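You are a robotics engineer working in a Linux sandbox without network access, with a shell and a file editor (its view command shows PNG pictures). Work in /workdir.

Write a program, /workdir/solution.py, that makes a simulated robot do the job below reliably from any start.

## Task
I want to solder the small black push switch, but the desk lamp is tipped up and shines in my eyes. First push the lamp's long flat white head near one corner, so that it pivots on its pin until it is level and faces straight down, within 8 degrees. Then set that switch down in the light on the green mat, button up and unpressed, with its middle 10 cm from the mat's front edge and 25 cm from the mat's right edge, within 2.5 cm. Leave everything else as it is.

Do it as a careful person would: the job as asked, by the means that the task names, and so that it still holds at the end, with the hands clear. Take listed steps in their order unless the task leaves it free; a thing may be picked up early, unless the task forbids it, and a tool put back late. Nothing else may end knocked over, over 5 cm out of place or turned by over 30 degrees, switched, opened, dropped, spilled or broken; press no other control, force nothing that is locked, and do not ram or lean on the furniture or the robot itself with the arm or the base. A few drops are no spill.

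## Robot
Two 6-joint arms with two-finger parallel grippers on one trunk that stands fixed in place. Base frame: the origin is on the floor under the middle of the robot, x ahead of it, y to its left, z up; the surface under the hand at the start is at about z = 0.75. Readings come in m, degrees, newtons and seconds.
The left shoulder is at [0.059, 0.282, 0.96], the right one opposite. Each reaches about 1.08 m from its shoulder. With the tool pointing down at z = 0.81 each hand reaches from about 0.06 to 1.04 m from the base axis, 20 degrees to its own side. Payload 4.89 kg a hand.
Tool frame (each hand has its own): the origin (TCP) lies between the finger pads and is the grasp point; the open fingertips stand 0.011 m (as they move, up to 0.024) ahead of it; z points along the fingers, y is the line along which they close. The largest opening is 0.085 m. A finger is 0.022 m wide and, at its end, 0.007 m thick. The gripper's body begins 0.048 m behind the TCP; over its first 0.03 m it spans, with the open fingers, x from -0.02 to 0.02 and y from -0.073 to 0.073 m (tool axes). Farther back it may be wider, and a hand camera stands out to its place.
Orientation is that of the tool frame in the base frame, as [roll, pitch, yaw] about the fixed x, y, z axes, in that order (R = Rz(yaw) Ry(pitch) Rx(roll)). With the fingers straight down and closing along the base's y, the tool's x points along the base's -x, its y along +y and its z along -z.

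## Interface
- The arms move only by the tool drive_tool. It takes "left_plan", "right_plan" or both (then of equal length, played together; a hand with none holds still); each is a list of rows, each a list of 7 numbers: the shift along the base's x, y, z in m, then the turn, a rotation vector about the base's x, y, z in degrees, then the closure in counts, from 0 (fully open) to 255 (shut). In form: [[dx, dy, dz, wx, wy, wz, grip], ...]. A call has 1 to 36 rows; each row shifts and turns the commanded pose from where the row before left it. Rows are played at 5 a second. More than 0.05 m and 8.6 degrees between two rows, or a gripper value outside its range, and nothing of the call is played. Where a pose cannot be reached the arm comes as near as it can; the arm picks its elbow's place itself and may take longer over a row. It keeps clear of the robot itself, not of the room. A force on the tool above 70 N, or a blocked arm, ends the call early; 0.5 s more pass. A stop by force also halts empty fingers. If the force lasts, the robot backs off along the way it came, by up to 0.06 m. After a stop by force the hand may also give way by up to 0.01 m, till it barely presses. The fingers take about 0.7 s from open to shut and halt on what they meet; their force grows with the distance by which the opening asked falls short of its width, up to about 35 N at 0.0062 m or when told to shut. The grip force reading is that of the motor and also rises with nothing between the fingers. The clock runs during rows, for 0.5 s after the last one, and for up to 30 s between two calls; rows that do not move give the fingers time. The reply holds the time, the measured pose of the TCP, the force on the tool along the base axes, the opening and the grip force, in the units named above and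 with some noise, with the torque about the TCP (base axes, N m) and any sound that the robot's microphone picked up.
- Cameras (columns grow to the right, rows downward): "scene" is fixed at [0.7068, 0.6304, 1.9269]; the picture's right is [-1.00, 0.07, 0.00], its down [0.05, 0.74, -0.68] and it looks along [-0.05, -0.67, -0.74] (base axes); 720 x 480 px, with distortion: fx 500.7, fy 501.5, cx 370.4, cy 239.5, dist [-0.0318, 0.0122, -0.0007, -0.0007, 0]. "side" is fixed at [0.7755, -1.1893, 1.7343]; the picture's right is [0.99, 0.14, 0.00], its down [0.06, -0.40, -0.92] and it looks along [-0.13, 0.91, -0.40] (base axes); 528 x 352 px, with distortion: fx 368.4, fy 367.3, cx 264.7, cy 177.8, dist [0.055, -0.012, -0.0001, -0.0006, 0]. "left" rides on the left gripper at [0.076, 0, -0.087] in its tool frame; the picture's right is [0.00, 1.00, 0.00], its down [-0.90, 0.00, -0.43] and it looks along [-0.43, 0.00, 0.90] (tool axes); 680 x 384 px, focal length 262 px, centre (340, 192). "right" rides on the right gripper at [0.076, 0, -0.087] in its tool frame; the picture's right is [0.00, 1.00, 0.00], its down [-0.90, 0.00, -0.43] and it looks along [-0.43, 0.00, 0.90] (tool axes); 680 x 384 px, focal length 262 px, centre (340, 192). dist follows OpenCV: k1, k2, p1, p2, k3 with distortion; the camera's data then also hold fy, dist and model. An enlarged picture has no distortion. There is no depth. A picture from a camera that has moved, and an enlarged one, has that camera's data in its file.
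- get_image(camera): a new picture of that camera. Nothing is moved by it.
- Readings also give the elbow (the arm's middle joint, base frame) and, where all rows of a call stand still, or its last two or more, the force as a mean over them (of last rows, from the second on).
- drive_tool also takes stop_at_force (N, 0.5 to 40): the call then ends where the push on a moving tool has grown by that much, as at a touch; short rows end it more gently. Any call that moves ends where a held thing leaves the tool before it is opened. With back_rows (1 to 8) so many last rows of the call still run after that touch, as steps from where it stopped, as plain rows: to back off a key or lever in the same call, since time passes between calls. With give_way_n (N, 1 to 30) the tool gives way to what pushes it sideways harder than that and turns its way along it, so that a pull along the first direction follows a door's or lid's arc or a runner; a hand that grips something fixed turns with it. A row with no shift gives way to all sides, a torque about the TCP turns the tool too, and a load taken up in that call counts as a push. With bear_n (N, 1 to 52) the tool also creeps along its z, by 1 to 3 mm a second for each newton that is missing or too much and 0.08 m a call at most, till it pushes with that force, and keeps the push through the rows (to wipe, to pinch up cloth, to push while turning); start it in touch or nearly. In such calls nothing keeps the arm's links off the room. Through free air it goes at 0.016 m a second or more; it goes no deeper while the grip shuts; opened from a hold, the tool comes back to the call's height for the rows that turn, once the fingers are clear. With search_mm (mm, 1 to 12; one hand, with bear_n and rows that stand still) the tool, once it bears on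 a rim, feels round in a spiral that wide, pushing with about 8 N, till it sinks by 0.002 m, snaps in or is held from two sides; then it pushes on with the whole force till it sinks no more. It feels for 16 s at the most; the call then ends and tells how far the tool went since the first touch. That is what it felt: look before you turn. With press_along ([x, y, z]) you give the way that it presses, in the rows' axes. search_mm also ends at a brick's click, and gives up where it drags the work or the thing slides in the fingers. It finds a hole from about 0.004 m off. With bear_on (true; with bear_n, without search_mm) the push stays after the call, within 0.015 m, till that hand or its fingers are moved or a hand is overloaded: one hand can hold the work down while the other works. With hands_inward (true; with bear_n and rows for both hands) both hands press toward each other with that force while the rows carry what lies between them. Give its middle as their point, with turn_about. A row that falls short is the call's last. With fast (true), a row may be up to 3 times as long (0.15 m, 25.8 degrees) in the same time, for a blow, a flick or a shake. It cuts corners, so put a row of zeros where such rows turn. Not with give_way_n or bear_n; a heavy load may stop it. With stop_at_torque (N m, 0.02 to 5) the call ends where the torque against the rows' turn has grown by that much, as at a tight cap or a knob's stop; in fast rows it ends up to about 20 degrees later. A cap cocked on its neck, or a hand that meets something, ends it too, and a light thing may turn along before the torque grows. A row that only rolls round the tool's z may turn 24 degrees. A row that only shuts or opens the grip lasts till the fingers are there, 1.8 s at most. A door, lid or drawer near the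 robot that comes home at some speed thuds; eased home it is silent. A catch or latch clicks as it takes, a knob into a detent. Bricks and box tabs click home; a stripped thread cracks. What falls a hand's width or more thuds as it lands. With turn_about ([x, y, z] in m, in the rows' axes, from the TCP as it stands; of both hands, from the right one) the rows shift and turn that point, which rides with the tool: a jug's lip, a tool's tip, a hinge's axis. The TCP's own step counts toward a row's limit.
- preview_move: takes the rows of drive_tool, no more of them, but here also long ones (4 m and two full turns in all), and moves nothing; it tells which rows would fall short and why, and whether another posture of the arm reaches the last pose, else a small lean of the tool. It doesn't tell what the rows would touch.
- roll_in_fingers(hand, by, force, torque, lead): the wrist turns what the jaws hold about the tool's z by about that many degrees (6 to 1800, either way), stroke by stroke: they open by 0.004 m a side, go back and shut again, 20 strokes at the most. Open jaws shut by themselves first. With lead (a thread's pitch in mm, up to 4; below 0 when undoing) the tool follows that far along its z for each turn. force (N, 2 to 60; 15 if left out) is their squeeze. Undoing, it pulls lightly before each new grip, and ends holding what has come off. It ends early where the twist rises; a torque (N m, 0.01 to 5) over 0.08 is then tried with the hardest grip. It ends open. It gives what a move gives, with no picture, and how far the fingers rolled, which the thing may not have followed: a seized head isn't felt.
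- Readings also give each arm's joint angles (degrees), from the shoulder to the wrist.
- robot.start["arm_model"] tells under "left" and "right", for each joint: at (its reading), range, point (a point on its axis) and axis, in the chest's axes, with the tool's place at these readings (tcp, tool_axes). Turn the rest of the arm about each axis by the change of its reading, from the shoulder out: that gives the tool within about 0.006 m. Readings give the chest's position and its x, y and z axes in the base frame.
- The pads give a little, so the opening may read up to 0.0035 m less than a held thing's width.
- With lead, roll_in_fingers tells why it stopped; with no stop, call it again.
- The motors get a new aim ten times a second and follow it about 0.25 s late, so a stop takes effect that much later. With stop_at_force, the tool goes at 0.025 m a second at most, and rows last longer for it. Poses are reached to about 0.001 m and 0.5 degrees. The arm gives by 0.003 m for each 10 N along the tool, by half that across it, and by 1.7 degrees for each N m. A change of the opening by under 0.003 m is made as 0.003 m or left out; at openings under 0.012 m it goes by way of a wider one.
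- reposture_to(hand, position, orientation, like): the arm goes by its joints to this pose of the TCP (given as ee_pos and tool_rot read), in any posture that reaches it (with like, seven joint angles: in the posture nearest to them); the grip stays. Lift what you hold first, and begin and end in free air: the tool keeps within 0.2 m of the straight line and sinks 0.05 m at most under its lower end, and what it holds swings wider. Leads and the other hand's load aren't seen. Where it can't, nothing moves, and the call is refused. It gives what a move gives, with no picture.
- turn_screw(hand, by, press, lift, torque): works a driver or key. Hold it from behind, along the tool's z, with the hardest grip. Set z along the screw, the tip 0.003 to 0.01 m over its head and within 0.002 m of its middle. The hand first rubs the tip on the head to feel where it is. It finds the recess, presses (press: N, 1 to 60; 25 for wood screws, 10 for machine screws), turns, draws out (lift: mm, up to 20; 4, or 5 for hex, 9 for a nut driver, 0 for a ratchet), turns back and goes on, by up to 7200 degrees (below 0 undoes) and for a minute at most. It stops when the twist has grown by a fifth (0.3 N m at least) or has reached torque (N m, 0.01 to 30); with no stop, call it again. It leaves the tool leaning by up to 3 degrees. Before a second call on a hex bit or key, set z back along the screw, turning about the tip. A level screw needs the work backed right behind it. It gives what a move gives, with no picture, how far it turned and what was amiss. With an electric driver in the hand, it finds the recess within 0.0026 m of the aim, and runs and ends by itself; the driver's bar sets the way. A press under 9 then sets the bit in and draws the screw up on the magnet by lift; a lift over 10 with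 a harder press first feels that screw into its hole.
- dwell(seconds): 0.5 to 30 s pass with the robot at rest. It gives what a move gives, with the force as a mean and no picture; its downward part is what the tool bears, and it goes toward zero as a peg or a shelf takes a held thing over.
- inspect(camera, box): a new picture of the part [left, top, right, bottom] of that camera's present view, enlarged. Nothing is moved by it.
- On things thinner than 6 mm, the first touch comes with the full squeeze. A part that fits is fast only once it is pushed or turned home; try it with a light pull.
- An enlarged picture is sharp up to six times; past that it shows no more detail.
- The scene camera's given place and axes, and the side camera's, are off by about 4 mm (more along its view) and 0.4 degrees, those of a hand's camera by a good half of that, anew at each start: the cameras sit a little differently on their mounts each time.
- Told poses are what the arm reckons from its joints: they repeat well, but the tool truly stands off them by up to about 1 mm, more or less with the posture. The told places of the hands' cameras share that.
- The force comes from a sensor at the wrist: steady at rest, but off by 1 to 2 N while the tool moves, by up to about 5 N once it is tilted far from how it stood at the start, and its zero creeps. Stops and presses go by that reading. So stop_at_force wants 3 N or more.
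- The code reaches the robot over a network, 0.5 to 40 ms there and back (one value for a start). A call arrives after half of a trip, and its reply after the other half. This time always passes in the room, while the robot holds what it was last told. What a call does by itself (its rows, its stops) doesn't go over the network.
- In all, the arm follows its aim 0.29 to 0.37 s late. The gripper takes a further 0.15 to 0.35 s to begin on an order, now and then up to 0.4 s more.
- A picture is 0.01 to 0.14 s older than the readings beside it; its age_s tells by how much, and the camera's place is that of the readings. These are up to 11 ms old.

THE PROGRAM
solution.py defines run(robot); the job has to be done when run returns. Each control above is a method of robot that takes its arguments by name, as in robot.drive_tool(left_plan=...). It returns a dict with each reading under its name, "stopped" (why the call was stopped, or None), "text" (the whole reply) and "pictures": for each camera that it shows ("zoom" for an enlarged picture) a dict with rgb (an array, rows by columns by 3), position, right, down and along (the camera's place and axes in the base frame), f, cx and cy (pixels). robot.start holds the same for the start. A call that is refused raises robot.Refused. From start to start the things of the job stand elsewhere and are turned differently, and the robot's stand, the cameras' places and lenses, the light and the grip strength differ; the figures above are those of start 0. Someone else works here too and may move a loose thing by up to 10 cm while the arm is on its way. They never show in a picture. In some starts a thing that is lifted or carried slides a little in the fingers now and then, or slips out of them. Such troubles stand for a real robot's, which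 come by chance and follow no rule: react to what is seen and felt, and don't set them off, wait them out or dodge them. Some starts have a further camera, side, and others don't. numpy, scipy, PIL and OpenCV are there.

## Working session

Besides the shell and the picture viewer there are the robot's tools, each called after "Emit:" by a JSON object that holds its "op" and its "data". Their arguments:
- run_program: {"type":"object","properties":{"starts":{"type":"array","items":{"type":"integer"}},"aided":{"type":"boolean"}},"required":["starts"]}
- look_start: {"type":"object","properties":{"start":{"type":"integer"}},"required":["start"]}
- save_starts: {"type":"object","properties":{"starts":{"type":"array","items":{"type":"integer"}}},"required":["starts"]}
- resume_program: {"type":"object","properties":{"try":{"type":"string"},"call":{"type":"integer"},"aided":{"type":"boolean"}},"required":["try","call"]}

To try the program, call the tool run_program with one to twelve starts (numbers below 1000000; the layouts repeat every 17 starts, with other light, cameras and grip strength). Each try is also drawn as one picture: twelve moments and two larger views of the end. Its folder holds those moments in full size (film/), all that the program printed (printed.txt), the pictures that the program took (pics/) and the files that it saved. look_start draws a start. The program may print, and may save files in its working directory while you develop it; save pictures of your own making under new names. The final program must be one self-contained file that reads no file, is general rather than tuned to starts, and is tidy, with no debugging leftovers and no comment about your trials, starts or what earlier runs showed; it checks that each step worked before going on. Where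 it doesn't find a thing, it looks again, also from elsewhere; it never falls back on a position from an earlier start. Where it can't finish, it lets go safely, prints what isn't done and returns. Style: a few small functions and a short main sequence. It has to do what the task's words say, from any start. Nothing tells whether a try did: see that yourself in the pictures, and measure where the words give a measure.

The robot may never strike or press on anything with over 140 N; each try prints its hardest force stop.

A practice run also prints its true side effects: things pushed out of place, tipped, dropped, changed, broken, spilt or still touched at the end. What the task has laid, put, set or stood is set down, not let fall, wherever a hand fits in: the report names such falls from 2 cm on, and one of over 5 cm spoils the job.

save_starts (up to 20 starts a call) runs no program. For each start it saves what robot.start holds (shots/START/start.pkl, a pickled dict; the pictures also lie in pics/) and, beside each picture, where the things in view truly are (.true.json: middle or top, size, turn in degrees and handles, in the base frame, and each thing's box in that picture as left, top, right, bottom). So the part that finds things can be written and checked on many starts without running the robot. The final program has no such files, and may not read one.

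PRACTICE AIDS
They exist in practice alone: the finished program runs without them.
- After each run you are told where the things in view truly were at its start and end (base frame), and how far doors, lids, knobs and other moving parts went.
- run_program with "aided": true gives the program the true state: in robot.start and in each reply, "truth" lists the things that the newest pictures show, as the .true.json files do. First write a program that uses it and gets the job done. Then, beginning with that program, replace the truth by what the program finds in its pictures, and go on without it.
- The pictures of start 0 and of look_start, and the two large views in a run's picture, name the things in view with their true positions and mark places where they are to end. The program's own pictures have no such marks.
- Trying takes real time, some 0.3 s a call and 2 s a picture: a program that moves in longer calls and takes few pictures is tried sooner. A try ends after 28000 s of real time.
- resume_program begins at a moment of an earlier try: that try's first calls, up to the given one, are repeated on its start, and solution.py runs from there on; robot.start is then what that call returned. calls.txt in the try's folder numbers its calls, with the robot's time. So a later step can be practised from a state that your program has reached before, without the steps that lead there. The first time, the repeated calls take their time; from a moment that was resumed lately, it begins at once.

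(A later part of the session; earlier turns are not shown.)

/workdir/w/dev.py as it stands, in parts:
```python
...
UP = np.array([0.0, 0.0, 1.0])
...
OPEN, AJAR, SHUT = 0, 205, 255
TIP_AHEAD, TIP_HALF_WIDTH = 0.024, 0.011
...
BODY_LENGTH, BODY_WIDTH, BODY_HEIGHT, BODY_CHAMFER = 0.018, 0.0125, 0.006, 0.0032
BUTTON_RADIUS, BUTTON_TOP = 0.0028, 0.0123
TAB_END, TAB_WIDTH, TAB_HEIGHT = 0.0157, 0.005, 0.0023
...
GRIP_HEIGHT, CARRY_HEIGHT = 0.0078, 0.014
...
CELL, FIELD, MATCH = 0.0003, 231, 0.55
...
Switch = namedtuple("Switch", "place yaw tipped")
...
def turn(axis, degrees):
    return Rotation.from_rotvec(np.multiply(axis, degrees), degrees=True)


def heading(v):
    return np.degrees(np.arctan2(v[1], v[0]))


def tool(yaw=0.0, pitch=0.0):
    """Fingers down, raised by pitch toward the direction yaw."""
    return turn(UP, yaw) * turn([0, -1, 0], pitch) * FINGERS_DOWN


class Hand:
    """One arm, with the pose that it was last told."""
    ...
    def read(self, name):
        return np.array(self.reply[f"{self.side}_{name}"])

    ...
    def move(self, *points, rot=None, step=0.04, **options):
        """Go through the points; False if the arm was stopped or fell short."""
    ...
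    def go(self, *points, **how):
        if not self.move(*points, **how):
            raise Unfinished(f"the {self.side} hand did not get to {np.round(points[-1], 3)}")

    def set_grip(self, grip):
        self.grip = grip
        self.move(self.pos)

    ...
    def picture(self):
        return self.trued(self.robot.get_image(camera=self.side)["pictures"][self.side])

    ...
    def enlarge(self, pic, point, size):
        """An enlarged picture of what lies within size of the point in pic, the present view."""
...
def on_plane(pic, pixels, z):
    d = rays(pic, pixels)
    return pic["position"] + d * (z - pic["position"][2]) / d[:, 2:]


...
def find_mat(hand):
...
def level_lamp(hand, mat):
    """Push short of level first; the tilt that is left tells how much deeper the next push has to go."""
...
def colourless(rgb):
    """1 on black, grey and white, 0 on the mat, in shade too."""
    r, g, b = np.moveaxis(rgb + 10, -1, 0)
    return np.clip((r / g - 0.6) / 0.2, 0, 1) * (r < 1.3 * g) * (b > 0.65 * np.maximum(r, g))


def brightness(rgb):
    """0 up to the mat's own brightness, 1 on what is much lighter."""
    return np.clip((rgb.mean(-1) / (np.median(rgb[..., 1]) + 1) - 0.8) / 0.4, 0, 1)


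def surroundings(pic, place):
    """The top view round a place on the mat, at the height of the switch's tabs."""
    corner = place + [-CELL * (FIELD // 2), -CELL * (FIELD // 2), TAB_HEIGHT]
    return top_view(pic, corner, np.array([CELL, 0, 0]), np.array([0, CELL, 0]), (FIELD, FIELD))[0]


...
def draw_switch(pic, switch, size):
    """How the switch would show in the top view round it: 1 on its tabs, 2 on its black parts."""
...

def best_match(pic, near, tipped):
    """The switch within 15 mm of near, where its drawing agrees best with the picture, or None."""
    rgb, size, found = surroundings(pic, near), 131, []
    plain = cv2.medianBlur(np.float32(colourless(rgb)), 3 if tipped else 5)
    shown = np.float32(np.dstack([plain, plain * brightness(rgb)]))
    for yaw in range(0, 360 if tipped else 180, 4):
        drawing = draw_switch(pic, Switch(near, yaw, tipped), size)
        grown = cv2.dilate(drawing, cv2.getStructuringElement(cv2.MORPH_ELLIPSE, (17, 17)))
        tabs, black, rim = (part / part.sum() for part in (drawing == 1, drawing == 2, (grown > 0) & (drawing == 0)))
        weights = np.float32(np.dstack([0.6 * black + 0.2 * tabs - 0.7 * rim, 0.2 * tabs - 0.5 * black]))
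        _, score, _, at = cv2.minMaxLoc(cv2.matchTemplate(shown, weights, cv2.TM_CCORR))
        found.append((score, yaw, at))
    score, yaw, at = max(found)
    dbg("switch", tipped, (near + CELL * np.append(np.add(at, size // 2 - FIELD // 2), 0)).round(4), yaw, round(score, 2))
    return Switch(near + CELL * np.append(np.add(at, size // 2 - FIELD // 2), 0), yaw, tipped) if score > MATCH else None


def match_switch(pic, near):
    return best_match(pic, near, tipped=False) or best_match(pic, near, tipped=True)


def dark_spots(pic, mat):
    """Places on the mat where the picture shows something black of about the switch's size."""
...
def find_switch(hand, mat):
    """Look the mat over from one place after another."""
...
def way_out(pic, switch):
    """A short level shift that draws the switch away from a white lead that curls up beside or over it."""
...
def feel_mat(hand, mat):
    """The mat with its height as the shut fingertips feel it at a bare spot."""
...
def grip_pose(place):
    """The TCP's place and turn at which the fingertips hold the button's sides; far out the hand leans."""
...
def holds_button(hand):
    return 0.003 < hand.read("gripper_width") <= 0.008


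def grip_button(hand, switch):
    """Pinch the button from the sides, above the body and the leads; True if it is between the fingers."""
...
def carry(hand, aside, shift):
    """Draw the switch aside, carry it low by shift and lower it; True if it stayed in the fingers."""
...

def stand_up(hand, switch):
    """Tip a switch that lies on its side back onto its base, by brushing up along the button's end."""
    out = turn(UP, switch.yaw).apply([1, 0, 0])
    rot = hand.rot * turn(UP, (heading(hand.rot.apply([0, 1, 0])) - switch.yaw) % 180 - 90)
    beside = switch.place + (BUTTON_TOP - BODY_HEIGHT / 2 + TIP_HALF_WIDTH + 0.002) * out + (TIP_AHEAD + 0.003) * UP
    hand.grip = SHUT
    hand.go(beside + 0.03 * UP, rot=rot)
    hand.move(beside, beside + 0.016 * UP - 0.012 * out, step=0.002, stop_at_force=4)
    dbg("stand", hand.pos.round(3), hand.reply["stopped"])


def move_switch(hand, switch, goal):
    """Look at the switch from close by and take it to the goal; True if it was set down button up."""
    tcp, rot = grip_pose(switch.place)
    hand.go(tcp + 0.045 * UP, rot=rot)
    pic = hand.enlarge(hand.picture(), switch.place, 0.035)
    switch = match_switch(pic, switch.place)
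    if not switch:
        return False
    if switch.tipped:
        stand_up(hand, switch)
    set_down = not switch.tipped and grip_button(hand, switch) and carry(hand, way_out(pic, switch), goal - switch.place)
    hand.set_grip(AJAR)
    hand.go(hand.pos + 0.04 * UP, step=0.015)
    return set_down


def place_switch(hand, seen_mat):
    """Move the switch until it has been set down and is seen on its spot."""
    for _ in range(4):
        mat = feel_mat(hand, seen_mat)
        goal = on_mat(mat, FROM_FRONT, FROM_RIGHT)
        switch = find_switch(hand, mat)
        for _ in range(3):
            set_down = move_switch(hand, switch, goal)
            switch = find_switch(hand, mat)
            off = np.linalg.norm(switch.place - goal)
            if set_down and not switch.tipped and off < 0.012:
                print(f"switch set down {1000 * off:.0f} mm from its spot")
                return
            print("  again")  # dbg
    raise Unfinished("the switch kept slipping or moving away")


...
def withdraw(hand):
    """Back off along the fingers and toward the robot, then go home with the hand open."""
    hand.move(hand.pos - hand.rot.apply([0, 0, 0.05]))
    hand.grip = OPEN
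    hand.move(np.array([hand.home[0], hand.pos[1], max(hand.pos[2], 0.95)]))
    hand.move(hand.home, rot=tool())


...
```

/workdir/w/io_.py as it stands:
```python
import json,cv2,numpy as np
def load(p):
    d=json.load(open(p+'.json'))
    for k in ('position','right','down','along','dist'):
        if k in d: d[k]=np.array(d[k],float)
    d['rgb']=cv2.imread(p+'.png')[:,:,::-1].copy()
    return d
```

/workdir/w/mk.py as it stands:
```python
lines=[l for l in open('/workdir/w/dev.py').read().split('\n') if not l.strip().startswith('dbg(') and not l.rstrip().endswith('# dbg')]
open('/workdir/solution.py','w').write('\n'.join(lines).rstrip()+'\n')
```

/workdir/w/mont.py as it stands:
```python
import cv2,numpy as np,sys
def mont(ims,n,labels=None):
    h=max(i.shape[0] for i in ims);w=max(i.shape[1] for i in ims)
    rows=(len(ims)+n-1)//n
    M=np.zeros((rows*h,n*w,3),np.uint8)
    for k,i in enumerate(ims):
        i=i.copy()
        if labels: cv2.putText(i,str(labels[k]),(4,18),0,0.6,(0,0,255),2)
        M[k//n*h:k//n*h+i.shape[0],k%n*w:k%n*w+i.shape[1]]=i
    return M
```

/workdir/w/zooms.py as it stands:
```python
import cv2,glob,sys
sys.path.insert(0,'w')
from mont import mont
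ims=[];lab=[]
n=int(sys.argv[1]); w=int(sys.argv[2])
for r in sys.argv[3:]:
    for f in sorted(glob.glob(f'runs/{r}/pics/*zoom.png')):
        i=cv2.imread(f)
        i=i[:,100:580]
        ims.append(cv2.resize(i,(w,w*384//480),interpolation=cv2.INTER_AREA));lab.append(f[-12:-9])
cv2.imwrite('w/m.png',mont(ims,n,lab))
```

```bash
cd /workdir && head -30 runs/027_start313/printed.txt | cut -c1-120; python3 - <<'E'
import cv2,sys,glob
sys.path.insert(0,'w')
from mont import mont
fs=sorted(glob.glob('runs/027_start313/pics/*zoom.png'))[:9]+[f'runs/026_start313/pics/{k}_zoom.png' for k in ('079','085','101')]
cv2.imwrite('w/m.png',mont([cv2.imread(f)[:,148:532] for f in fs],4,[f[-12:-9] for f in fs]))
E
```

```text
bare True
camera [0.0022 0.0004 0.0013]
touch 0.7528 stopped in row 16 (right hand): the force on the tool changed by as much as was asked; the commanded pose n
switch False [ 0.8639 -0.0193  0.7528] 4 0.33
switch True [ 0.8603 -0.0217  0.7528] 84 0.74
switch False [ 0.863  -0.0193  0.7528] 172 0.33
switch True [ 0.8609 -0.0208  0.7528] 84 0.61
stand [ 0.862 -0.011  0.796] None
switch False [ 0.8633 -0.0207  0.7528] 0 0.33
switch True [ 0.8603 -0.0234  0.7528] 80 0.67
  again
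switch False [ 0.8627 -0.0213  0.7528] 168 0.34
switch True [ 0.8606 -0.0231  0.7528] 80 0.61
stand [ 0.862 -0.013  0.796] None
switch False [ 0.8637 -0.0233  0.7528] 0 0.33
switch True [ 0.8595 -0.0257  0.7528] 80 0.73
  again
switch False [ 0.8619 -0.0236  0.7528] 168 0.35
switch True [ 0.8598 -0.0254  0.7528] 80 0.62
stand [ 0.862 -0.015  0.796] None
switch False [ 0.863  -0.0243  0.7528] 0 0.33
switch True [ 0.8591 -0.027   0.7528] 80 0.72
  again
bare True
camera [0.0002 0.0001 0.0001]
touch 0.7528 stopped in row 14 (right hand): the force on the tool changed by as much as was asked; the commanded pose n
switch False [ 0.8626 -0.025   0.7528] 0 0.33
switch True [ 0.8599 -0.0277  0.7528] 80 0.73
switch False [ 0.862  -0.025   0.7528] 168 0.33
switch True [ 0.8596 -0.0268  0.7528] 80 0.58
```

View /workdir/w/m.png

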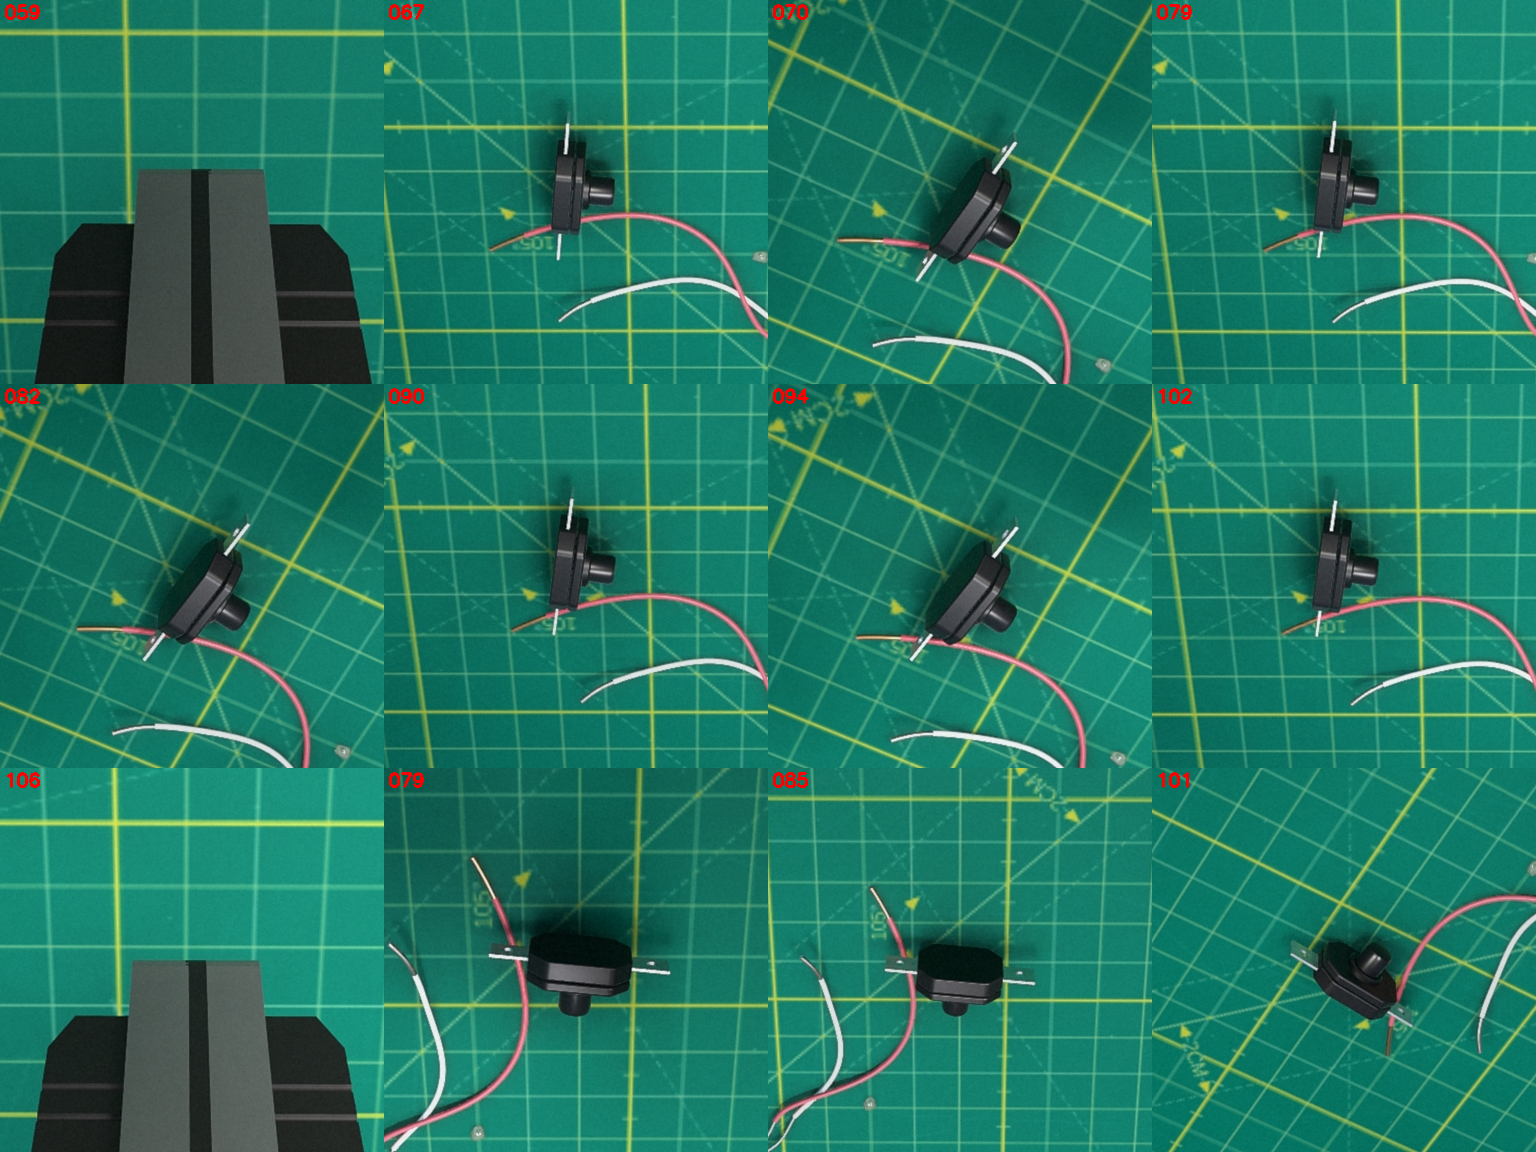

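```bash
cd /workdir && cat > w/tip_tail.py <<'E'

def dbg(*a): pass


def run(robot):
    hand = Hand(robot, "right")
    hand.camera_error = np.array([0.0022, 0.0004, 0.0013])
    place = np.array([0.8605, -0.021, 0.7528])
    for rise, h0 in ((0.7, 0.003), (0.5, 0.004), (1.0, 0.002), (0.0, 0.007)):
        hand.grip = SHUT
        hand.go(place + 0.08 * UP, rot=tool(10))
        switch = match_switch(hand.enlarge(hand.picture(), place, 0.035), place)
        print(switch)
        if not switch.tipped:
            break
        place = switch.place
        out = turn(UP, switch.yaw).apply([1, 0, 0])
        rot = hand.rot * turn(UP, (heading(hand.rot.apply([0, 1, 0])) - switch.yaw) % 180 - 90)
        beside = switch.place + (BUTTON_TOP - BODY_HEIGHT / 2 + TIP_HALF_WIDTH + 0.002) * out + (TIP_AHEAD + h0) * UP
        hand.go(beside + 0.03 * UP, rot=rot)
        hand.go(beside, step=0.01)
        for k in range(1, 7):
            hand.move(beside + 0.003 * k * (rise * UP - out), step=0.002)
            hand.enlarge(hand.picture(), place, 0.025)
        hand.go(hand.pos + 0.03 * UP)
        place = place - 0.008 * out
E
cat w/dev.py w/tip_tail.py > solution.py
```

```text
(no output)
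```

Emit:
{"op": "resume_program", "data": {"try": "025_start313", "call": 45}}

```text
start 313: the program ran to its end; ended at 121 s after 96 calls; force stops 0; side effects: switch tipped; picture: runs/028_start313/film.png
truly, at the start (base frame, m): lamp head middle [0.911, 0.155, 1.337], turned to -38.0 degrees (shut -40.0, open 40.0); push switch middle [0.88, -0.011, 0.757], turned 163.0 degrees; craft mat top [0.791, 0.05, 0.753], turned -90.0 degrees
truly, at the end (base frame, m): lamp head middle [0.91, 0.155, 1.337], turned to -1.0 degrees (shut -40.0, open 40.0); push switch middle [0.857, -0.061, 0.759], turned 174.0 degrees; craft mat top [0.791, 0.05, 0.753], turned -90.0 degrees; push switch button middle [0.858, -0.055, 0.759], slid to -0.0 (shut 0.0, open 0.002); wire middle [0.88, -0.005, 0.754]; wire middle [0.891, -0.001, 0.755]; craft mat middle [0.866, 0.05, 0.751], turned -90.0 degrees; glued pencil middle [0.831, 0.098, 0.762], turned 9.0 degrees; taped battery middle [0.844, 0.118, 0.762], turned -81.0 degrees; battery clip middle [0.871, 0.122, 0.762], turned -81.0 degrees; tape strip middle [0.699, -0.097, 0.754], its own corners [[0.68, -0.087, 0.754], [0.679, -0.106, 0.754], [0.718, -0.107, 0.758], [0.719, -0.088, 0.758]], 100% lying open; pencil middle [0.79, -0.195, 0.756], turned -2.0 degrees; glued pencil middle [0.827, 0.133, 0.762], turned 9.0 degrees; tape strip middle [0.701, -0.13, 0.754], its own corners [[0.681, -0.121, 0.754], [0.681, -0.14, 0.754], [0.72, -0.139, 0.758], [0.72, -0.12, 0.758]], 100% lying open; release card middle [0.701, -0.13, 0.753], turned -87.0 degrees; pencil middle [0.795, -0.225, 0.756], turned 2.0 degrees
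truly, parts that move: lamp head turns from -40 (shut) to 40 (open) degrees: -38 at the start, -38 to -1 on the way, -1 at the end; push switch button slides from 0 (shut) to 2 (open) mm: -0 at the start, -0 to -0 on the way, -0 at the end; glue gun trigger slides from 0 (shut) to 10 (open) mm: -0 at the start, -0 to -0 on the way, -0 at the end
Switch(place=array([ 0.8614, -0.0213,  0.7528]), yaw=84, tipped=True)
Switch(place=array([ 0.85996377, -0.02805618,  0.7528    ]), yaw=84, tipped=True)
Switch(place=array([ 0.85912754, -0.03871235,  0.7528    ]), yaw=84, tipped=True)
Switch(place=array([ 0.85919132, -0.04486853,  0.7528    ]), yaw=84, tipped=True)
```

```bash
cd /workdir && python3 w/zooms.py 7 220 028_start313
```

```text
(no output)
```

View /workdir/w/m.png

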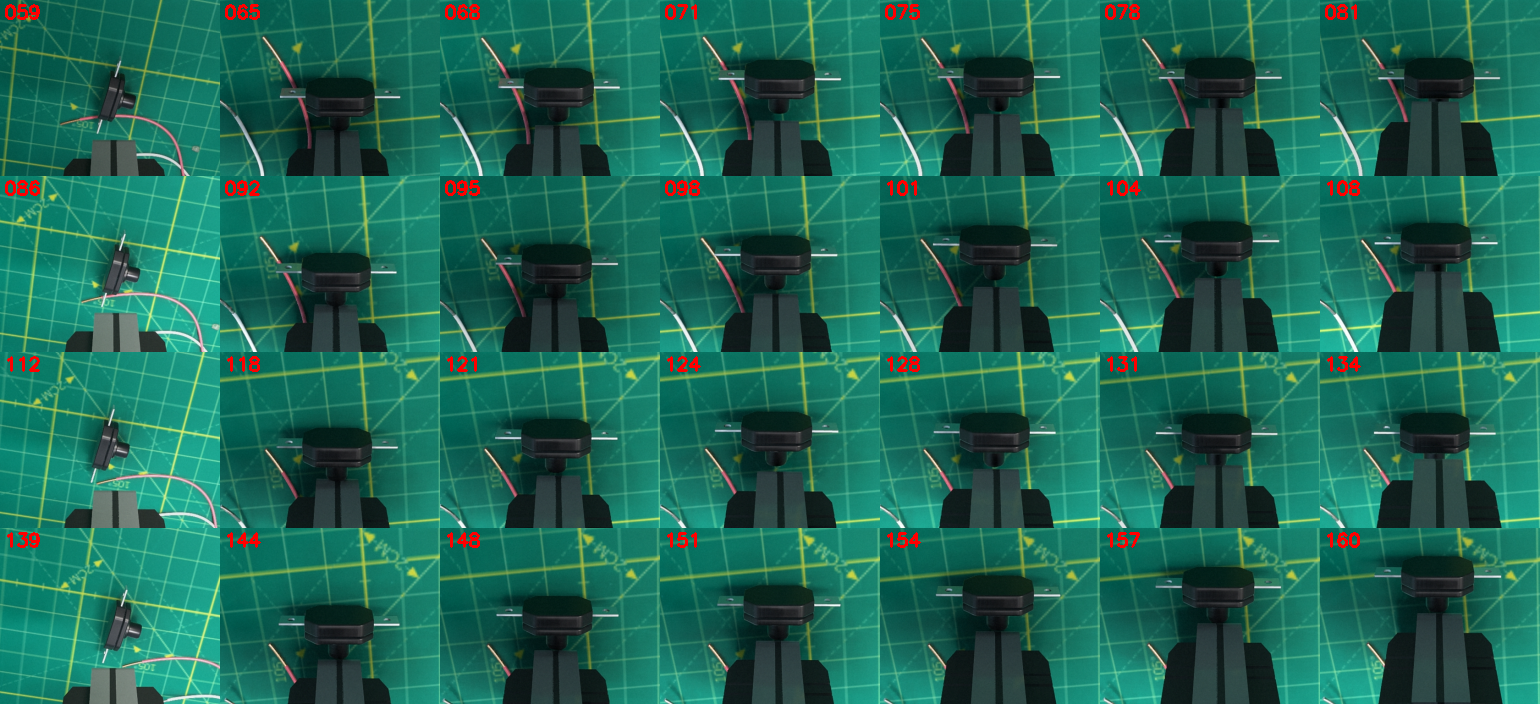

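```bash
cd /workdir && python3 - <<'E'
import pickle,glob
s=pickle.load(open(sorted(glob.glob('shots/*/start.pkl'))[0],'rb'))
for j in s['arm_model']['right']['joints'] if 'joints' in s['arm_model']['right'] else [s['arm_model']['right']]: print(j)
E
python3 - <<'E'
s=open('/workdir/w/dev.py').read()
old=s[s.index('def stand_up'):s.index('def move_switch')]
new='''def stand_up(hand, switch):
    """Take a switch that lies on its side by the button and roll it past its balance, low over the mat."""
    ahead = heading(hand.rot.apply([0, 1, 0])) - 90
    twist = (switch.yaw - ahead) % 360 - 180
    rot, rolled = tool(ahead + twist), tool(ahead + np.copysign(110, twist), -50)
    to_tcp = np.array([BODY_HEIGHT / 2 + 0.002 + TIP_HALF_WIDTH, 0, -TIP_AHEAD - 0.003])
    tcp = switch.place + rot.apply(to_tcp)
    hand.grip = AJAR
    hand.go(tcp + 0.03 * UP, rot=rot)
    hand.move(tcp, step=0.003, stop_at_force=4)
    hand.set_grip(SHUT)
    dbg("stand", (hand.pos - tcp).round(4), hand.read("gripper_width"), hand.reply["stopped"], hand.read("joint angles"))
    if holds_button(hand) and hand.move(tcp + CARRY_HEIGHT * UP, step=0.003):
        tcp = switch.place + rolled.apply(to_tcp)
        if hand.move(tcp + CARRY_HEIGHT * UP, rot=rolled):
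            hand.move(tcp + 0.005 * UP, step=0.002, stop_at_force=3)
    dbg("rolled", (hand.pos - tcp).round(4), hand.read("gripper_width"), hand.reply["stopped"], hand.read("joint angles"))


'''
s=s.replace(old,new)
open('/workdir/w/dev.py','w').write(s)
E
cat > w/tip_tail.py <<'E'

def dbg(*a): print(*a)


def run(robot):
    hand = Hand(robot, "right")
    hand.camera_error = np.array([0.0022, 0.0004, 0.0013])
    place = np.array([0.8605, -0.021, 0.7528])
    hand.grip = OPEN
    tcp, rot = grip_pose(place)
    hand.go(tcp + 0.045 * UP, rot=rot)
    switch = match_switch(hand.enlarge(hand.picture(), place, 0.035), place)
    stand_up(hand, switch)
    hand.enlarge(hand.picture(), place, 0.035)
    robot.get_image(camera="scene")
    hand.set_grip(AJAR)
    hand.enlarge(hand.picture(), place, 0.035)
    hand.go(hand.pos + 0.04 * UP, step=0.015)
    hand.go(tcp + 0.045 * UP, rot=rot)
    print(match_switch(hand.enlarge(hand.picture(), place, 0.035), place))
E
cat w/dev.py w/tip_tail.py > solution.py
```

```text
{'at': [0.5, -3.79, 0.0, 80.91, 77.1, 89.99, 0.51], 'range': [[-170.0, 170.0], [-95.0, 112.0], [0.0, 0.0], [2.0, 164.0], [-66.0, 273.0], [-170.0, 170.0], [-175.0, 175.0]], 'point': [[0.06, -0.42, 0.0], [0.0588, -0.282, 0.0], [0.0588, -0.282, 0.0], [0.0319, -0.4132, 0.4241], [0.414, -0.4099, 0.5115], [0.4129, -0.2829, 0.5115], [0.5128, -0.282, 0.4115]], 'axis': [[0.0, 0.0, 1.0], [-0.0087, 1.0, 0.0], [0.0, 0.0, 0.0], [-0.0087, 1.0, 0.0], [0.0087, -1.0, 0.0], [-1.0, -0.0087, 0.0002], [-0.0002, 0.0002, -1.0]], 'slides': [False, False, False, False, False, False, False], 'tcp': [0.5128, -0.282, 0.2694], 'tool_axes': [[-1.0, 0.0002, 0.0002], [0.0002, 1.0, 0.0002], [-0.0002, 0.0002, -1.0]]}
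```

Emit:
{"op": "resume_program", "data": {"try": "025_start313", "call": 45}}

```text
start 313: the program ran to its end; ended at 86 s after 19 calls; force stops 0; side effects: none; picture: runs/029_start313/film.png
truly, at the start (base frame, m): lamp head middle [0.911, 0.155, 1.337], turned to -38.0 degrees (shut -40.0, open 40.0); push switch middle [0.88, -0.011, 0.757], turned 163.0 degrees; craft mat top [0.791, 0.05, 0.753], turned -90.0 degrees
truly, at the end (base frame, m): lamp head middle [0.91, 0.155, 1.337], turned to -1.0 degrees (shut -40.0, open 40.0); push switch middle [0.861, -0.025, 0.756], turned -174.0 degrees; craft mat top [0.791, 0.05, 0.753], turned -90.0 degrees; push switch button middle [0.861, -0.025, 0.762], slid to -0.0 (shut 0.0, open 0.002); wire middle [0.88, -0.005, 0.754]; wire middle [0.891, -0.001, 0.755]; craft mat middle [0.866, 0.05, 0.751], turned -90.0 degrees; glued pencil middle [0.831, 0.098, 0.762], turned 9.0 degrees; wire middle [0.836, 0.12, 0.772]; taped battery middle [0.844, 0.118, 0.762], turned -81.0 degrees; battery clip middle [0.871, 0.122, 0.762], turned -81.0 degrees; glued pencil middle [0.827, 0.133, 0.762], turned 9.0 degrees; pencil middle [0.79, -0.195, 0.756], turned -2.0 degrees; release card middle [0.701, -0.13, 0.753], turned -87.0 degrees; pencil middle [0.795, -0.225, 0.756], turned 2.0 degrees; wire middle [0.884, 0.204, 0.756]
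truly, parts that move: lamp head turns from -40 (shut) to 40 (open) degrees: -38 at the start, -38 to -1 on the way, -1 at the end; push switch button slides from 0 (shut) to 2 (open) mm: -0 at the start, -0 to -0 on the way, -0 at the end
switch False [ 0.8632 -0.0195  0.7528] 172 0.34
switch True [ 0.8608 -0.021   0.7528] 84 0.61
stand [0. 0. 0.] 0.0057 None [ 18.7  73.3   0.   25.6  98.7  89.9 115. ]
rolled [0.    0.    0.005] 0.0057 None [  4.8  66.7   0.   51.  115.7  40.2  87.5]
switch False [ 0.8605 -0.0243  0.7528] 8 0.83
Switch(place=array([ 0.8605, -0.0243,  0.7528]), yaw=8, tipped=False)
```

```bash
cd /workdir && python3 w/zooms.py 4 380 029_start313; ls runs/029_start313/pics
```

```text
058_right.json
058_right.png
059_zoom.json
059_zoom.png
068_right.json
068_right.png
069_zoom.json
069_zoom.png
070_scene.json
070_scene.png
072_right.json
072_right.png
073_zoom.json
073_zoom.png
077_right.json
077_right.png
078_zoom.json
078_zoom.png
```

View /workdir/w/m.png

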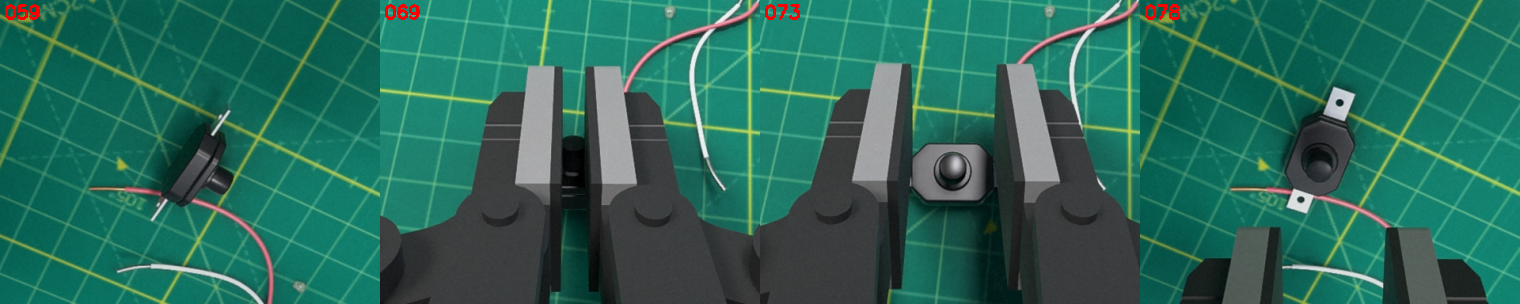

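```bash
cd /workdir && cat > w/ev_tip2.py <<'E'
import sys,glob,numpy as np,cv2
sys.path.insert(0,'w')
import dev
from dev import *
from io_ import load
def scores(pic,near,on_tabs,rimw,med,darkmix):
    rgb,size=surroundings(pic,near),131
    c=colourless(rgb)
    if darkmix: c=np.maximum(c,np.clip((darkmix-rgb[...,1]/np.median(rgb[...,1]))/0.1,0,1))
    plain=cv2.medianBlur(np.float32(c),med)
    shown=np.float32(np.dstack([plain,plain*brightness(rgb)]))
    out=[]
    for sws in ([Switch(near,y,False) for y in range(-90,90,10)],[Switch(near,y,True) for y in range(-176,180,10)]):
        b=[]
        for sw in sws:
            d=draw_switch(pic,sw,size)
            grown=cv2.dilate(d,cv2.getStructuringElement(cv2.MORPH_ELLIPSE,(17,17)))
            tabs,black,rim=(p/p.sum() for p in (d==1,d==2,(grown>0)&(d==0)))
            w=np.dstack([(1-on_tabs)*black+on_tabs/2*tabs-rimw*rim,on_tabs/2*tabs-0.5*black])
            b.append((cv2.matchTemplate(shown,np.float32(w),cv2.TM_CCORR).max(),sw.yaw))
        out.append(max(b))
    return '%.2f %.2f(%4d)'%(out[0][0],out[1][0],out[1][1])
R='025_start313'
for tag,fs in (('tipped',[f'026_start313:{k}' for k in '059 062 066 069 072 075 079 082 085 088 092 095 098 101'.split()]),('other',[f'{R}:{k}' for k in ('031','058','059','060','065','066','070','073')]),('up',[f'{R}:038',f'{R}:041','025_start312:049','025_start315:081','025_start315:103'])):
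  for f in fs:
    r,k=f.split(':'); p=load(f'runs/{r}/pics/{k}_zoom'); h,w=p['rgb'].shape[:2]
    near=on_plane(p,[w/2,h/2],0.753+TAB_HEIGHT)[0]; near[2]=0.753
    print(tag,k,' | '.join(scores(p,near,*a) for a in ((0.4,0.7,3,0),(0.4,0.7,3,0.35),(0.4,0.7,3,0.42),(0.2,1.0,3,0.35),(0.2,1.0,5,0.35))))
E
time python3 w/ev_tip2.py
```

```text
tipped 059 0.39 0.56(  84) | 0.52 0.70(  84) | 0.53 0.72(  84) | 0.62 0.78(  84) | 0.63 0.77(  84)
tipped 062 0.40 0.61(  84) | 0.43 0.65(  84) | 0.46 0.69(  84) | 0.53 0.71(  84) | 0.53 0.70(  84)
tipped 066 0.37 0.70(  84) | 0.38 0.71(  84) | 0.40 0.72(  84) | 0.47 0.72(  84) | 0.48 0.70(  84)
tipped 069 0.33 0.78(  84) | 0.36 0.80(  84) | 0.37 0.82(  84) | 0.44 0.78(  84) | 0.45 0.71(  84)
tipped 072 0.32 0.60(  84) | 0.34 0.62(  84) | 0.40 0.70(  84) | 0.41 0.62(  84) | 0.41 0.62(  84)
tipped 075 0.32 0.49(  84) | 0.50 0.70(  84) | 0.52 0.74(  84) | 0.59 0.77(  84) | 0.60 0.77(  84)
tipped 079 0.29 0.43(  84) | 0.53 0.65(  84) | 0.55 0.63(  84) | 0.64 0.73(  84) | 0.64 0.73(  84)
tipped 082 0.35 0.55(  84) | 0.48 0.70(  84) | 0.51 0.75(  84) | 0.56 0.76(  84) | 0.57 0.76(  84)
tipped 085 0.31 0.35(  84) | 0.60 0.66(  84) | 0.60 0.66(  84) | 0.72 0.78(  84) | 0.73 0.78(  84)
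tipped 088 0.31 0.39(  84) | 0.58 0.69(  84) | 0.59 0.70(  84) | 0.68 0.78(  84) | 0.69 0.78(  84)
tipped 092 0.32 0.47(  84) | 0.46 0.67(  84) | 0.49 0.71(  84) | 0.56 0.75(  84) | 0.56 0.75(  84)
tipped 095 0.32 0.70(  84) | 0.38 0.76(  84) | 0.40 0.76(  84) | 0.45 0.76(  84) | 0.45 0.73(  84)
tipped 098 0.37 0.64(  84) | 0.43 0.70(  84) | 0.46 0.70(  84) | 0.51 0.73(  84) | 0.52 0.73(  84)
tipped 101 0.40 0.51(  84) | 0.48 0.62(  84) | 0.49 0.63(  84) | 0.61 0.73(  84) | 0.62 0.72(  84)
other 031 0.36 0.35( 144) | 0.36 0.35( 144) | 0.36 0.35( 144) | 0.37 0.39(   4) | 0.37 0.39(   4)
other 058 0.35 0.35(-156) | 0.35 0.34(-156) | 0.34 0.34(-146) | 0.21 0.20(  54) | 0.21 0.20(  54)
other 059 0.33 0.39( 124) | 0.33 0.39( 124) | 0.33 0.39( 124) | 0.32 0.39( 124) | 0.33 0.39( 124)
other 060 0.37 0.36( -36) | 0.37 0.40(-126) | 0.37 0.41(-116) | 0.32 0.39(-126) | 0.33 0.39(-126)
other 065 0.43 0.38( -16) | 0.37 0.41(-136) | 0.37 0.41(-136) | 0.38 0.40(-136) | 0.38 0.40(-136)
other 066 0.36 0.37( 134) | 0.36 0.37( 134) | 0.37 0.39( 134) | 0.35 0.35( 134) | 0.35 0.35( 134)
other 070 0.34 0.34(-176) | 0.33 0.33(-176) | 0.33 0.32(-176) | 0.27 0.26(  54) | 0.27 0.26(  54)
other 073 0.36 0.31( -56) | 0.34 0.31(-116) | 0.32 0.29( 134) | 0.18 0.19( -56) | 0.18 0.19( -56)
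up 038 0.75 0.53(  74) | 0.79 0.56(  74) | 0.79 0.55(  74) | 0.78 0.45(  74) | 0.79 0.46(-126)
up 041 0.77 0.64(  74) | 0.79 0.66(  74) | 0.81 0.65(  74) | 0.79 0.55(  74) | 0.79 0.55(  74)
up 049 0.72 0.73(  -6) | 0.82 0.79(  -6) | 0.83 0.80(  -6) | 0.80 0.74(  -6) | 0.80 0.75(  -6)
up 081 0.69 0.57(  54) | 0.76 0.61(  54) | 0.77 0.60(  54) | 0.77 0.55(  54) | 0.78 0.55(  54)
up 103 0.75 0.66(  54) | 0.81 0.68(-126) | 0.84 0.68(  54) | 0.81 0.60(-126) | 0.81 0.60(  54)
real	0m29.078s
user	0m28.342s
sys	0m0.315s
```

```bash
cd /workdir && python3 - <<'E'
s=open('/workdir/w/dev.py').read()
old=s[s.index('def best_match'):s.index('def match_switch')]
new='''def best_match(pic, near, tipped):
    """The switch within 15 mm of near, where its drawing agrees best with the picture, or None."""
    rgb, size, found = surroundings(pic, near), 131, []
    plain = colourless(rgb)
    if tipped:  # its broad faces then mirror the green mat, darkly
        plain[rgb[..., 1] < 0.32 * np.median(rgb[..., 1])] = 1
    plain = cv2.medianBlur(np.float32(plain), 5)
    shown = np.float32(np.dstack([plain, plain * brightness(rgb)]))
    for yaw in range(0, 360 if tipped else 180, 4):
        drawing = draw_switch(pic, Switch(near, yaw, tipped), size)
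        grown = cv2.dilate(drawing, cv2.getStructuringElement(cv2.MORPH_ELLIPSE, (17, 17)))
        tabs, black, rim = (part / part.sum() for part in (drawing == 1, drawing == 2, (grown > 0) & (drawing == 0)))
        weights = np.float32(np.dstack([0.6 * black + 0.2 * tabs - 0.7 * rim, 0.2 * tabs - 0.5 * black]))
        _, score, _, at = cv2.minMaxLoc(cv2.matchTemplate(shown, weights, cv2.TM_CCORR))
        found.append((score, yaw, at))
    score, yaw, at = max(found)
    place = near + CELL * np.append(np.add(at, size // 2 - FIELD // 2), 0)
    dbg("switch", tipped, place.round(4), yaw, round(score, 2))
    return Switch(place, yaw, tipped) if score > MATCH else None


'''
s=s.replace(old,new)
old=s[s.index('def stand_up'):s.index('def place_switch')]
new='''def let_go(hand):
    hand.set_grip(AJAR)
    hand.go(hand.pos + 0.04 * UP, step=0.015)


def stand_up(hand, switch):
    """Take a switch that lies on its side by the button and roll it past its balance, low over the mat."""
    wrist = hand.read("joint angles")[-1]
    spin = np.clip((wrist + heading(hand.rot.apply([1, 0, 0])) - switch.yaw + 180) % 360 - 180, -172, 172)
    halfway, rot, sideways = (hand.rot * turn(UP, a - wrist) for a in (spin / 2, spin, np.copysign(100, spin)))
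    rolled = sideways * turn([0, 1, 0], 50)
    grasp = np.array([BODY_HEIGHT / 2 + 0.002 + TIP_HALF_WIDTH, 0, -TIP_AHEAD - 0.003])
    tcp, rolled_tcp = switch.place + rot.apply(grasp), switch.place + rolled.apply(grasp)
    hand.grip = AJAR
    hand.go(tcp + 0.04 * UP, rot=halfway)
    hand.go(tcp + 0.02 * UP, rot=rot)
    hand.move(tcp, step=0.003, stop_at_force=4)
    hand.set_grip(SHUT)
    dbg("stand", (hand.pos - tcp).round(4), hand.read("gripper_width"), hand.reply["stopped"], hand.read("joint angles"))
    if holds_button(hand) and hand.move(tcp + CARRY_HEIGHT * UP, step=0.003):
        if hand.move(rolled_tcp + CARRY_HEIGHT * UP, rot=rolled):
            hand.move(rolled_tcp + 0.004 * UP, step=0.002, stop_at_force=3)
    dbg("rolled", (hand.pos - rolled_tcp).round(4), hand.read("gripper_width"), hand.reply["stopped"], hand.read("joint angles"))
    let_go(hand)
    hand.go(hand.pos + 0.02 * UP, rot=halfway)


def move_switch(hand, switch, goal):
    """Look at the switch from close by and take it to the goal; True if it was set down button up."""
    tcp, rot = grip_pose(switch.place)
    hand.go(tcp + 0.045 * UP, rot=rot)
    pic = hand.enlarge(hand.picture(), switch.place, 0.035)
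    switch = match_switch(pic, switch.place)
    if switch and switch.tipped:
        stand_up(hand, switch)
    if not switch or switch.tipped:
        return False
    set_down = grip_button(hand, switch) and carry(hand, way_out(pic, switch), goal - switch.place)
    let_go(hand)
    return set_down


'''
s=s.replace(old,new)
open('/workdir/w/dev.py','w').write(s)
E
python3 - <<'E'
import sys; sys.path.insert(0,'/workdir/w')
from dev import *
print((tool(30)*turn([0,1,0],50)*tool(30,-50).inv()).magnitude(), (tool(30)*turn(UP,20)*tool(10).inv()).magnitude())
E
cat > w/tip_tail.py <<'E'

def dbg(*a): open("log.txt", "a").write(" ".join(map(str, a)) + "\n")


def tip_it(hand, mat, rng):
    switch = find_switch(hand, mat)
    tcp, rot = grip_pose(switch.place)
    hand.go(tcp + 0.045 * UP, rot=rot)
    pic = hand.enlarge(hand.picture(), switch.place, 0.035)
    switch = match_switch(pic, switch.place)
    start = switch.place
    near = np.array([0.70, start[1], start[2]])
    if not (grip_button(hand, switch) and carry(hand, way_out(pic, switch), near - start)):
        return let_go(hand)
    let_go(hand)
    switch = match_switch(hand.enlarge(hand.picture(), near, 0.035), near)
    yaw = (switch.yaw + 90 + 90 - 20) % 180 - 90 + 20
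    rot = tool(yaw, 30)
    hand.go(hand.pos, rot=rot)
    tcp = switch.place + (GRIP_HEIGHT - 0.0005) * UP - rot.apply([0.0085, 0, TIP_AHEAD])
    hand.go(tcp + 0.02 * UP)
    hand.move(tcp, step=0.003, stop_at_force=4)
    hand.set_grip(SHUT)
    hand.move(tcp + 0.03 * UP, step=0.005)
    rot = tool(yaw, -45)
    hand.move(switch.place + 0.022 * UP - rot.apply([0.0085, 0, TIP_AHEAD]), rot=rot)
    let_go(hand)
    hand.go(hand.pos, rot=tool())
    switch = find_switch(hand, mat)
    dbg("== after tipping", switch)
    if not switch.tipped:
        return
    # turn it on the spot by a chance angle and take it out to where it came from
    hand.go(switch.place + 0.08 * UP, rot=tool(20))
    switch = match_switch(hand.enlarge(hand.picture(), switch.place, 0.035), switch.place)
    yaw = (switch.yaw - 20 + 90) % 180 - 90 + 20
    sign = 1 if abs((switch.yaw - yaw) % 360 - 180) < 1 else -1
    grasp = np.array([sign * (BODY_HEIGHT / 2 + 0.002 + TIP_HALF_WIDTH), 0, -TIP_AHEAD - 0.003])
    hand.grip = AJAR
    tcp = switch.place + tool(yaw).apply(grasp)
    hand.go(tcp + 0.02 * UP, rot=tool(yaw))
    hand.move(tcp, step=0.003, stop_at_force=4)
    hand.set_grip(SHUT)
    hand.move(tcp + 0.014 * UP, step=0.003)
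    hand.move(hand.pos, rot=tool(20))
    rot = tool(20 + rng.uniform(-165, 150))
    back = start + [-0.012, rng.uniform(-0.04, 0.0), 0]
    hand.move(back + rot.apply(grasp) + 0.014 * UP, rot=rot, step=0.012)
    hand.move(hand.pos - 0.011 * UP, step=0.003, stop_at_force=3)
    let_go(hand)
    hand.go(hand.pos - [0.05, 0, 0], rot=tool(15))


def run(robot):
    hand = Hand(robot, "right")
    rng = np.random.default_rng(int(robot.start["pictures"]["right"]["rgb"].sum()))
    try:
        mat = find_mat(hand)
        level_lamp(hand, mat)
        tip_it(hand, feel_mat(hand, mat), rng)
        dbg("=========")
        place_switch(hand, mat)
    except Unfinished as e:
        print("NOT", e)
    withdraw(hand)
E
cat w/dev.py w/tip_tail.py > solution.py
```

```text
0.0 5.078684491692254e-17
```

Emit:
{"op": "run_program", "data": {"starts": [306,307,309,312,314,317], "aided": true}}

```text
start 306: the program ran to its end; ended at 85 s after 58 calls; force stops 0; side effects: switch tipped; picture: runs/030_start306/film.png
truly, at the start (base frame, m): lamp head middle [0.811, 0.105, 1.337], turned to -38.0 degrees (shut -40.0, open 40.0); push switch middle [0.78, -0.064, 0.756], turned -97.0 degrees; craft mat top [0.691, 0.0, 0.753], turned -90.0 degrees
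truly, at the end (base frame, m): lamp head middle [0.81, 0.105, 1.337], turned to -2.6 degrees (shut -40.0, open 40.0); push switch middle [0.681, -0.061, 0.759], turned -97.0 degrees; craft mat top [0.691, 0.0, 0.753], turned -90.0 degrees
truly, parts that move: lamp head turns from -40 (shut) to 40 (open) degrees: -38 at the start, -38 to -2.6 on the way, -2.6 at the end; glue gun trigger slides from 0 (shut) to 10 (open) mm: -0 at the start, -0 to -0 on the way, -0 at the end; push switch button slides from 0 (shut) to 2 (open) mm: -0 at the start, -0 to 0.4 on the way, -0 at the end
lamp head level within 1.6 degrees
NOT the right hand did not get to [ 0.723 -0.067  0.825]

start 307: the program ran to its end; ended at 112 s after 88 calls; force stops 0; side effects: none; picture: runs/030_start307/film.png
truly, at the start (base frame, m): lamp head middle [0.811, 0.055, 1.337], turned to -38.0 degrees (shut -40.0, open 40.0); push switch middle [0.782, -0.119, 0.756], turned 146.0 degrees; craft mat top [0.691, -0.05, 0.753], turned -90.0 degrees
truly, at the end (base frame, m): lamp head middle [0.81, 0.055, 1.337], turned to -0.6 degrees (shut -40.0, open 40.0); push switch middle [0.641, -0.098, 0.756], turned 150.0 degrees; craft mat top [0.691, -0.05, 0.753], turned -90.0 degrees
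truly, parts that move: lamp head turns from -40 (shut) to 40 (open) degrees: -38 at the start, -38 to -0.6 on the way, -0.6 at the end; glue gun trigger slides from 0 (shut) to 10 (open) mm: -0 at the start, -0 to -0 on the way, -0 at the end; push switch button slides from 0 (shut) to 2 (open) mm: -0 at the start, -0 to 0.6 on the way, -0 at the end
lamp head level within 0.7 degrees
switch set down 1 mm from its spot

start 309: the program ran to its end; ended at 139 s after 109 calls; force stops 0; side effects: none; picture: runs/030_start309/film.png
truly, at the start (base frame, m): lamp head middle [0.911, 0.055, 1.337], turned to -38.0 degrees (shut -40.0, open 40.0); push switch middle [0.901, -0.113, 0.756], turned -109.0 degrees; craft mat top [0.791, -0.05, 0.753], turned -90.0 degrees
truly, at the end (base frame, m): lamp head middle [0.91, 0.055, 1.337], turned to -2.2 degrees (shut -40.0, open 40.0); push switch middle [0.741, -0.093, 0.756], turned -121.0 degrees; craft mat top [0.791, -0.05, 0.753], turned -90.0 degrees
truly, parts that move: lamp head turns from -40 (shut) to 40 (open) degrees: -38 at the start, -38 to -2.2 on the way, -2.2 at the end; glue gun trigger slides from 0 (shut) to 10 (open) mm: -0 at the start, -0 to -0 on the way, -0 at the end; push switch button slides from 0 (shut) to 2 (open) mm: -0 at the start, -0 to 0.3 on the way, -0 at the end
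lamp head level within 0.9 degrees
switch set down 0 mm from its spot

start 312: the program ran to its end; ended at 99 s after 68 calls; force stops 0; side effects: none; picture: runs/030_start312/film.png
truly, at the start (base frame, m): lamp head middle [0.811, 0.155, 1.337], turned to -38.0 degrees (shut -40.0, open 40.0); push switch middle [0.775, -0.002, 0.757], turned -98.0 degrees; craft mat top [0.691, 0.05, 0.753], turned -90.0 degrees
truly, at the end (base frame, m): lamp head middle [0.81, 0.155, 1.337], turned to -0.7 degrees (shut -40.0, open 40.0); push switch middle [0.69, 0.017, 0.756], turned -140.0 degrees; craft mat top [0.691, 0.05, 0.753], turned -90.0 degrees
truly, parts that move: lamp head turns from -40 (shut) to 40 (open) degrees: -38 at the start, -38 to 1.2 on the way, -0.7 at the end; glue gun trigger slides from 0 (shut) to 10 (open) mm: -0 at the start, -0 to -0 on the way, -0 at the end; push switch button slides from 0 (shut) to 2 (open) mm: -0 at the start, -0 to 0.2 on the way, -0 at the end
lamp head level within 0.8 degrees
NOT the right hand did not get to [ 0.723 -0.008  0.826]

start 314: the program ran to its end; ended at 137 s after 113 calls; force stops 0; side effects: none; picture: runs/030_start314/film.png
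truly, at the start (base frame, m): lamp head middle [0.811, 0.155, 1.337], turned to -38.0 degrees (shut -40.0, open 40.0); push switch middle [0.782, -0.02, 0.756], turned 105.0 degrees; craft mat top [0.691, 0.05, 0.753], turned -90.0 degrees
truly, at the end (base frame, m): lamp head middle [0.81, 0.155, 1.337], turned to -0.5 degrees (shut -40.0, open 40.0); push switch middle [0.644, -0.002, 0.756], turned 107.0 degrees; craft mat top [0.691, 0.05, 0.753], turned -90.0 degrees
truly, parts that move: lamp head turns from -40 (shut) to 40 (open) degrees: -38 at the start, -38 to -0.5 on the way, -0.5 at the end; glue gun trigger slides from 0 (shut) to 10 (open) mm: -0 at the start, -0 to -0 on the way, -0 at the end; push switch button slides from 0 (shut) to 2 (open) mm: -0 at the start, -0 to -0 on the way, -0 at the end
lamp head level within 0.5 degrees
  again
  again
switch set down 5 mm from its spot

start 317: the program ran to its end; ended at 116 s after 92 calls; force stops 0; side effects: switch tipped; switch button was changed; picture: runs/030_start317/film.png
truly, at the start (base frame, m): lamp head middle [0.861, 0.105, 1.337], turned to -38.0 degrees (shut -40.0, open 40.0); push switch middle [0.851, -0.063, 0.756], turned -109.0 degrees; craft mat top [0.741, 0.0, 0.753], turned -90.0 degrees
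truly, at the end (base frame, m): lamp head middle [0.86, 0.105, 1.337], turned to -1.4 degrees (shut -40.0, open 40.0); push switch middle [0.66, -0.062, 0.76], turned -76.0 degrees; craft mat top [0.741, 0.0, 0.753], turned -90.0 degrees
truly, parts that move: lamp head turns from -40 (shut) to 40 (open) degrees: -38 at the start, -38 to -1.4 on the way, -1.4 at the end; glue gun trigger slides from 0 (shut) to 10 (open) mm: -0 at the start, -0 to -0 on the way, -0 at the end; push switch button slides from 0 (shut) to 2 (open) mm: -0 at the start, -0 to 0.2 on the way, -0 at the end
lamp head level within 0.6 degrees
NOT the switch was not found
```

```bash
cd /workdir && for d in runs/030_*; do echo $d; sed -n '/== after/,$p' $d/log.txt | grep -v "^camera\|^bare\|^touch\|^there\|^away\|^lowered" | cut -c1-130; done
```

```text
runs/030_start306
runs/030_start307
== after tipping Switch(place=array([ 0.69935459, -0.13717376,  0.7528    ]), yaw=148, tipped=False)
=========
switch False [ 0.6992 -0.1374  0.7529] 148 0.84
switch False [ 0.7004 -0.138   0.7529] 152 0.8
grip [ 0.0001 -0.0002 -0.0003] 0.0056 None
carried [ 0.639 -0.099  0.799] 0.0056 None
switch False [ 0.6384 -0.0981  0.7529] 152 0.83
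runs/030_start309
== after tipping Switch(place=array([ 0.68209074, -0.11403354,  0.7526    ]), yaw=52, tipped=False)
=========
switch False [0.9501 0.238  0.7523] 176 0.0
switch True [0.9501 0.238  0.7523] 356 0.0
switch False [ 1.0345 -0.2461  0.7523] 168 0.33
switch True [ 1.027  -0.2467  0.7523] 120 0.4
switch False [0.8714 0.0336 0.7523] 124 0.34
switch True [0.8885 0.045  0.7523] 272 0.35
switch False [1.0268 0.0957 0.7523] 56 0.37
switch True [1.0232 0.0753 0.7523] 236 0.41
switch False [ 0.6821 -0.1143  0.7523] 52 0.81
switch False [ 0.6815 -0.114   0.7523] 56 0.63
grip [ 0.0003 -0.0001 -0.0002] 0.0057 None
carried [ 0.742 -0.092  0.798] 0.0057 None
switch False [ 0.7417 -0.0925  0.7523] 60 0.82
runs/030_start312
runs/030_start314
runs/030_start317
```

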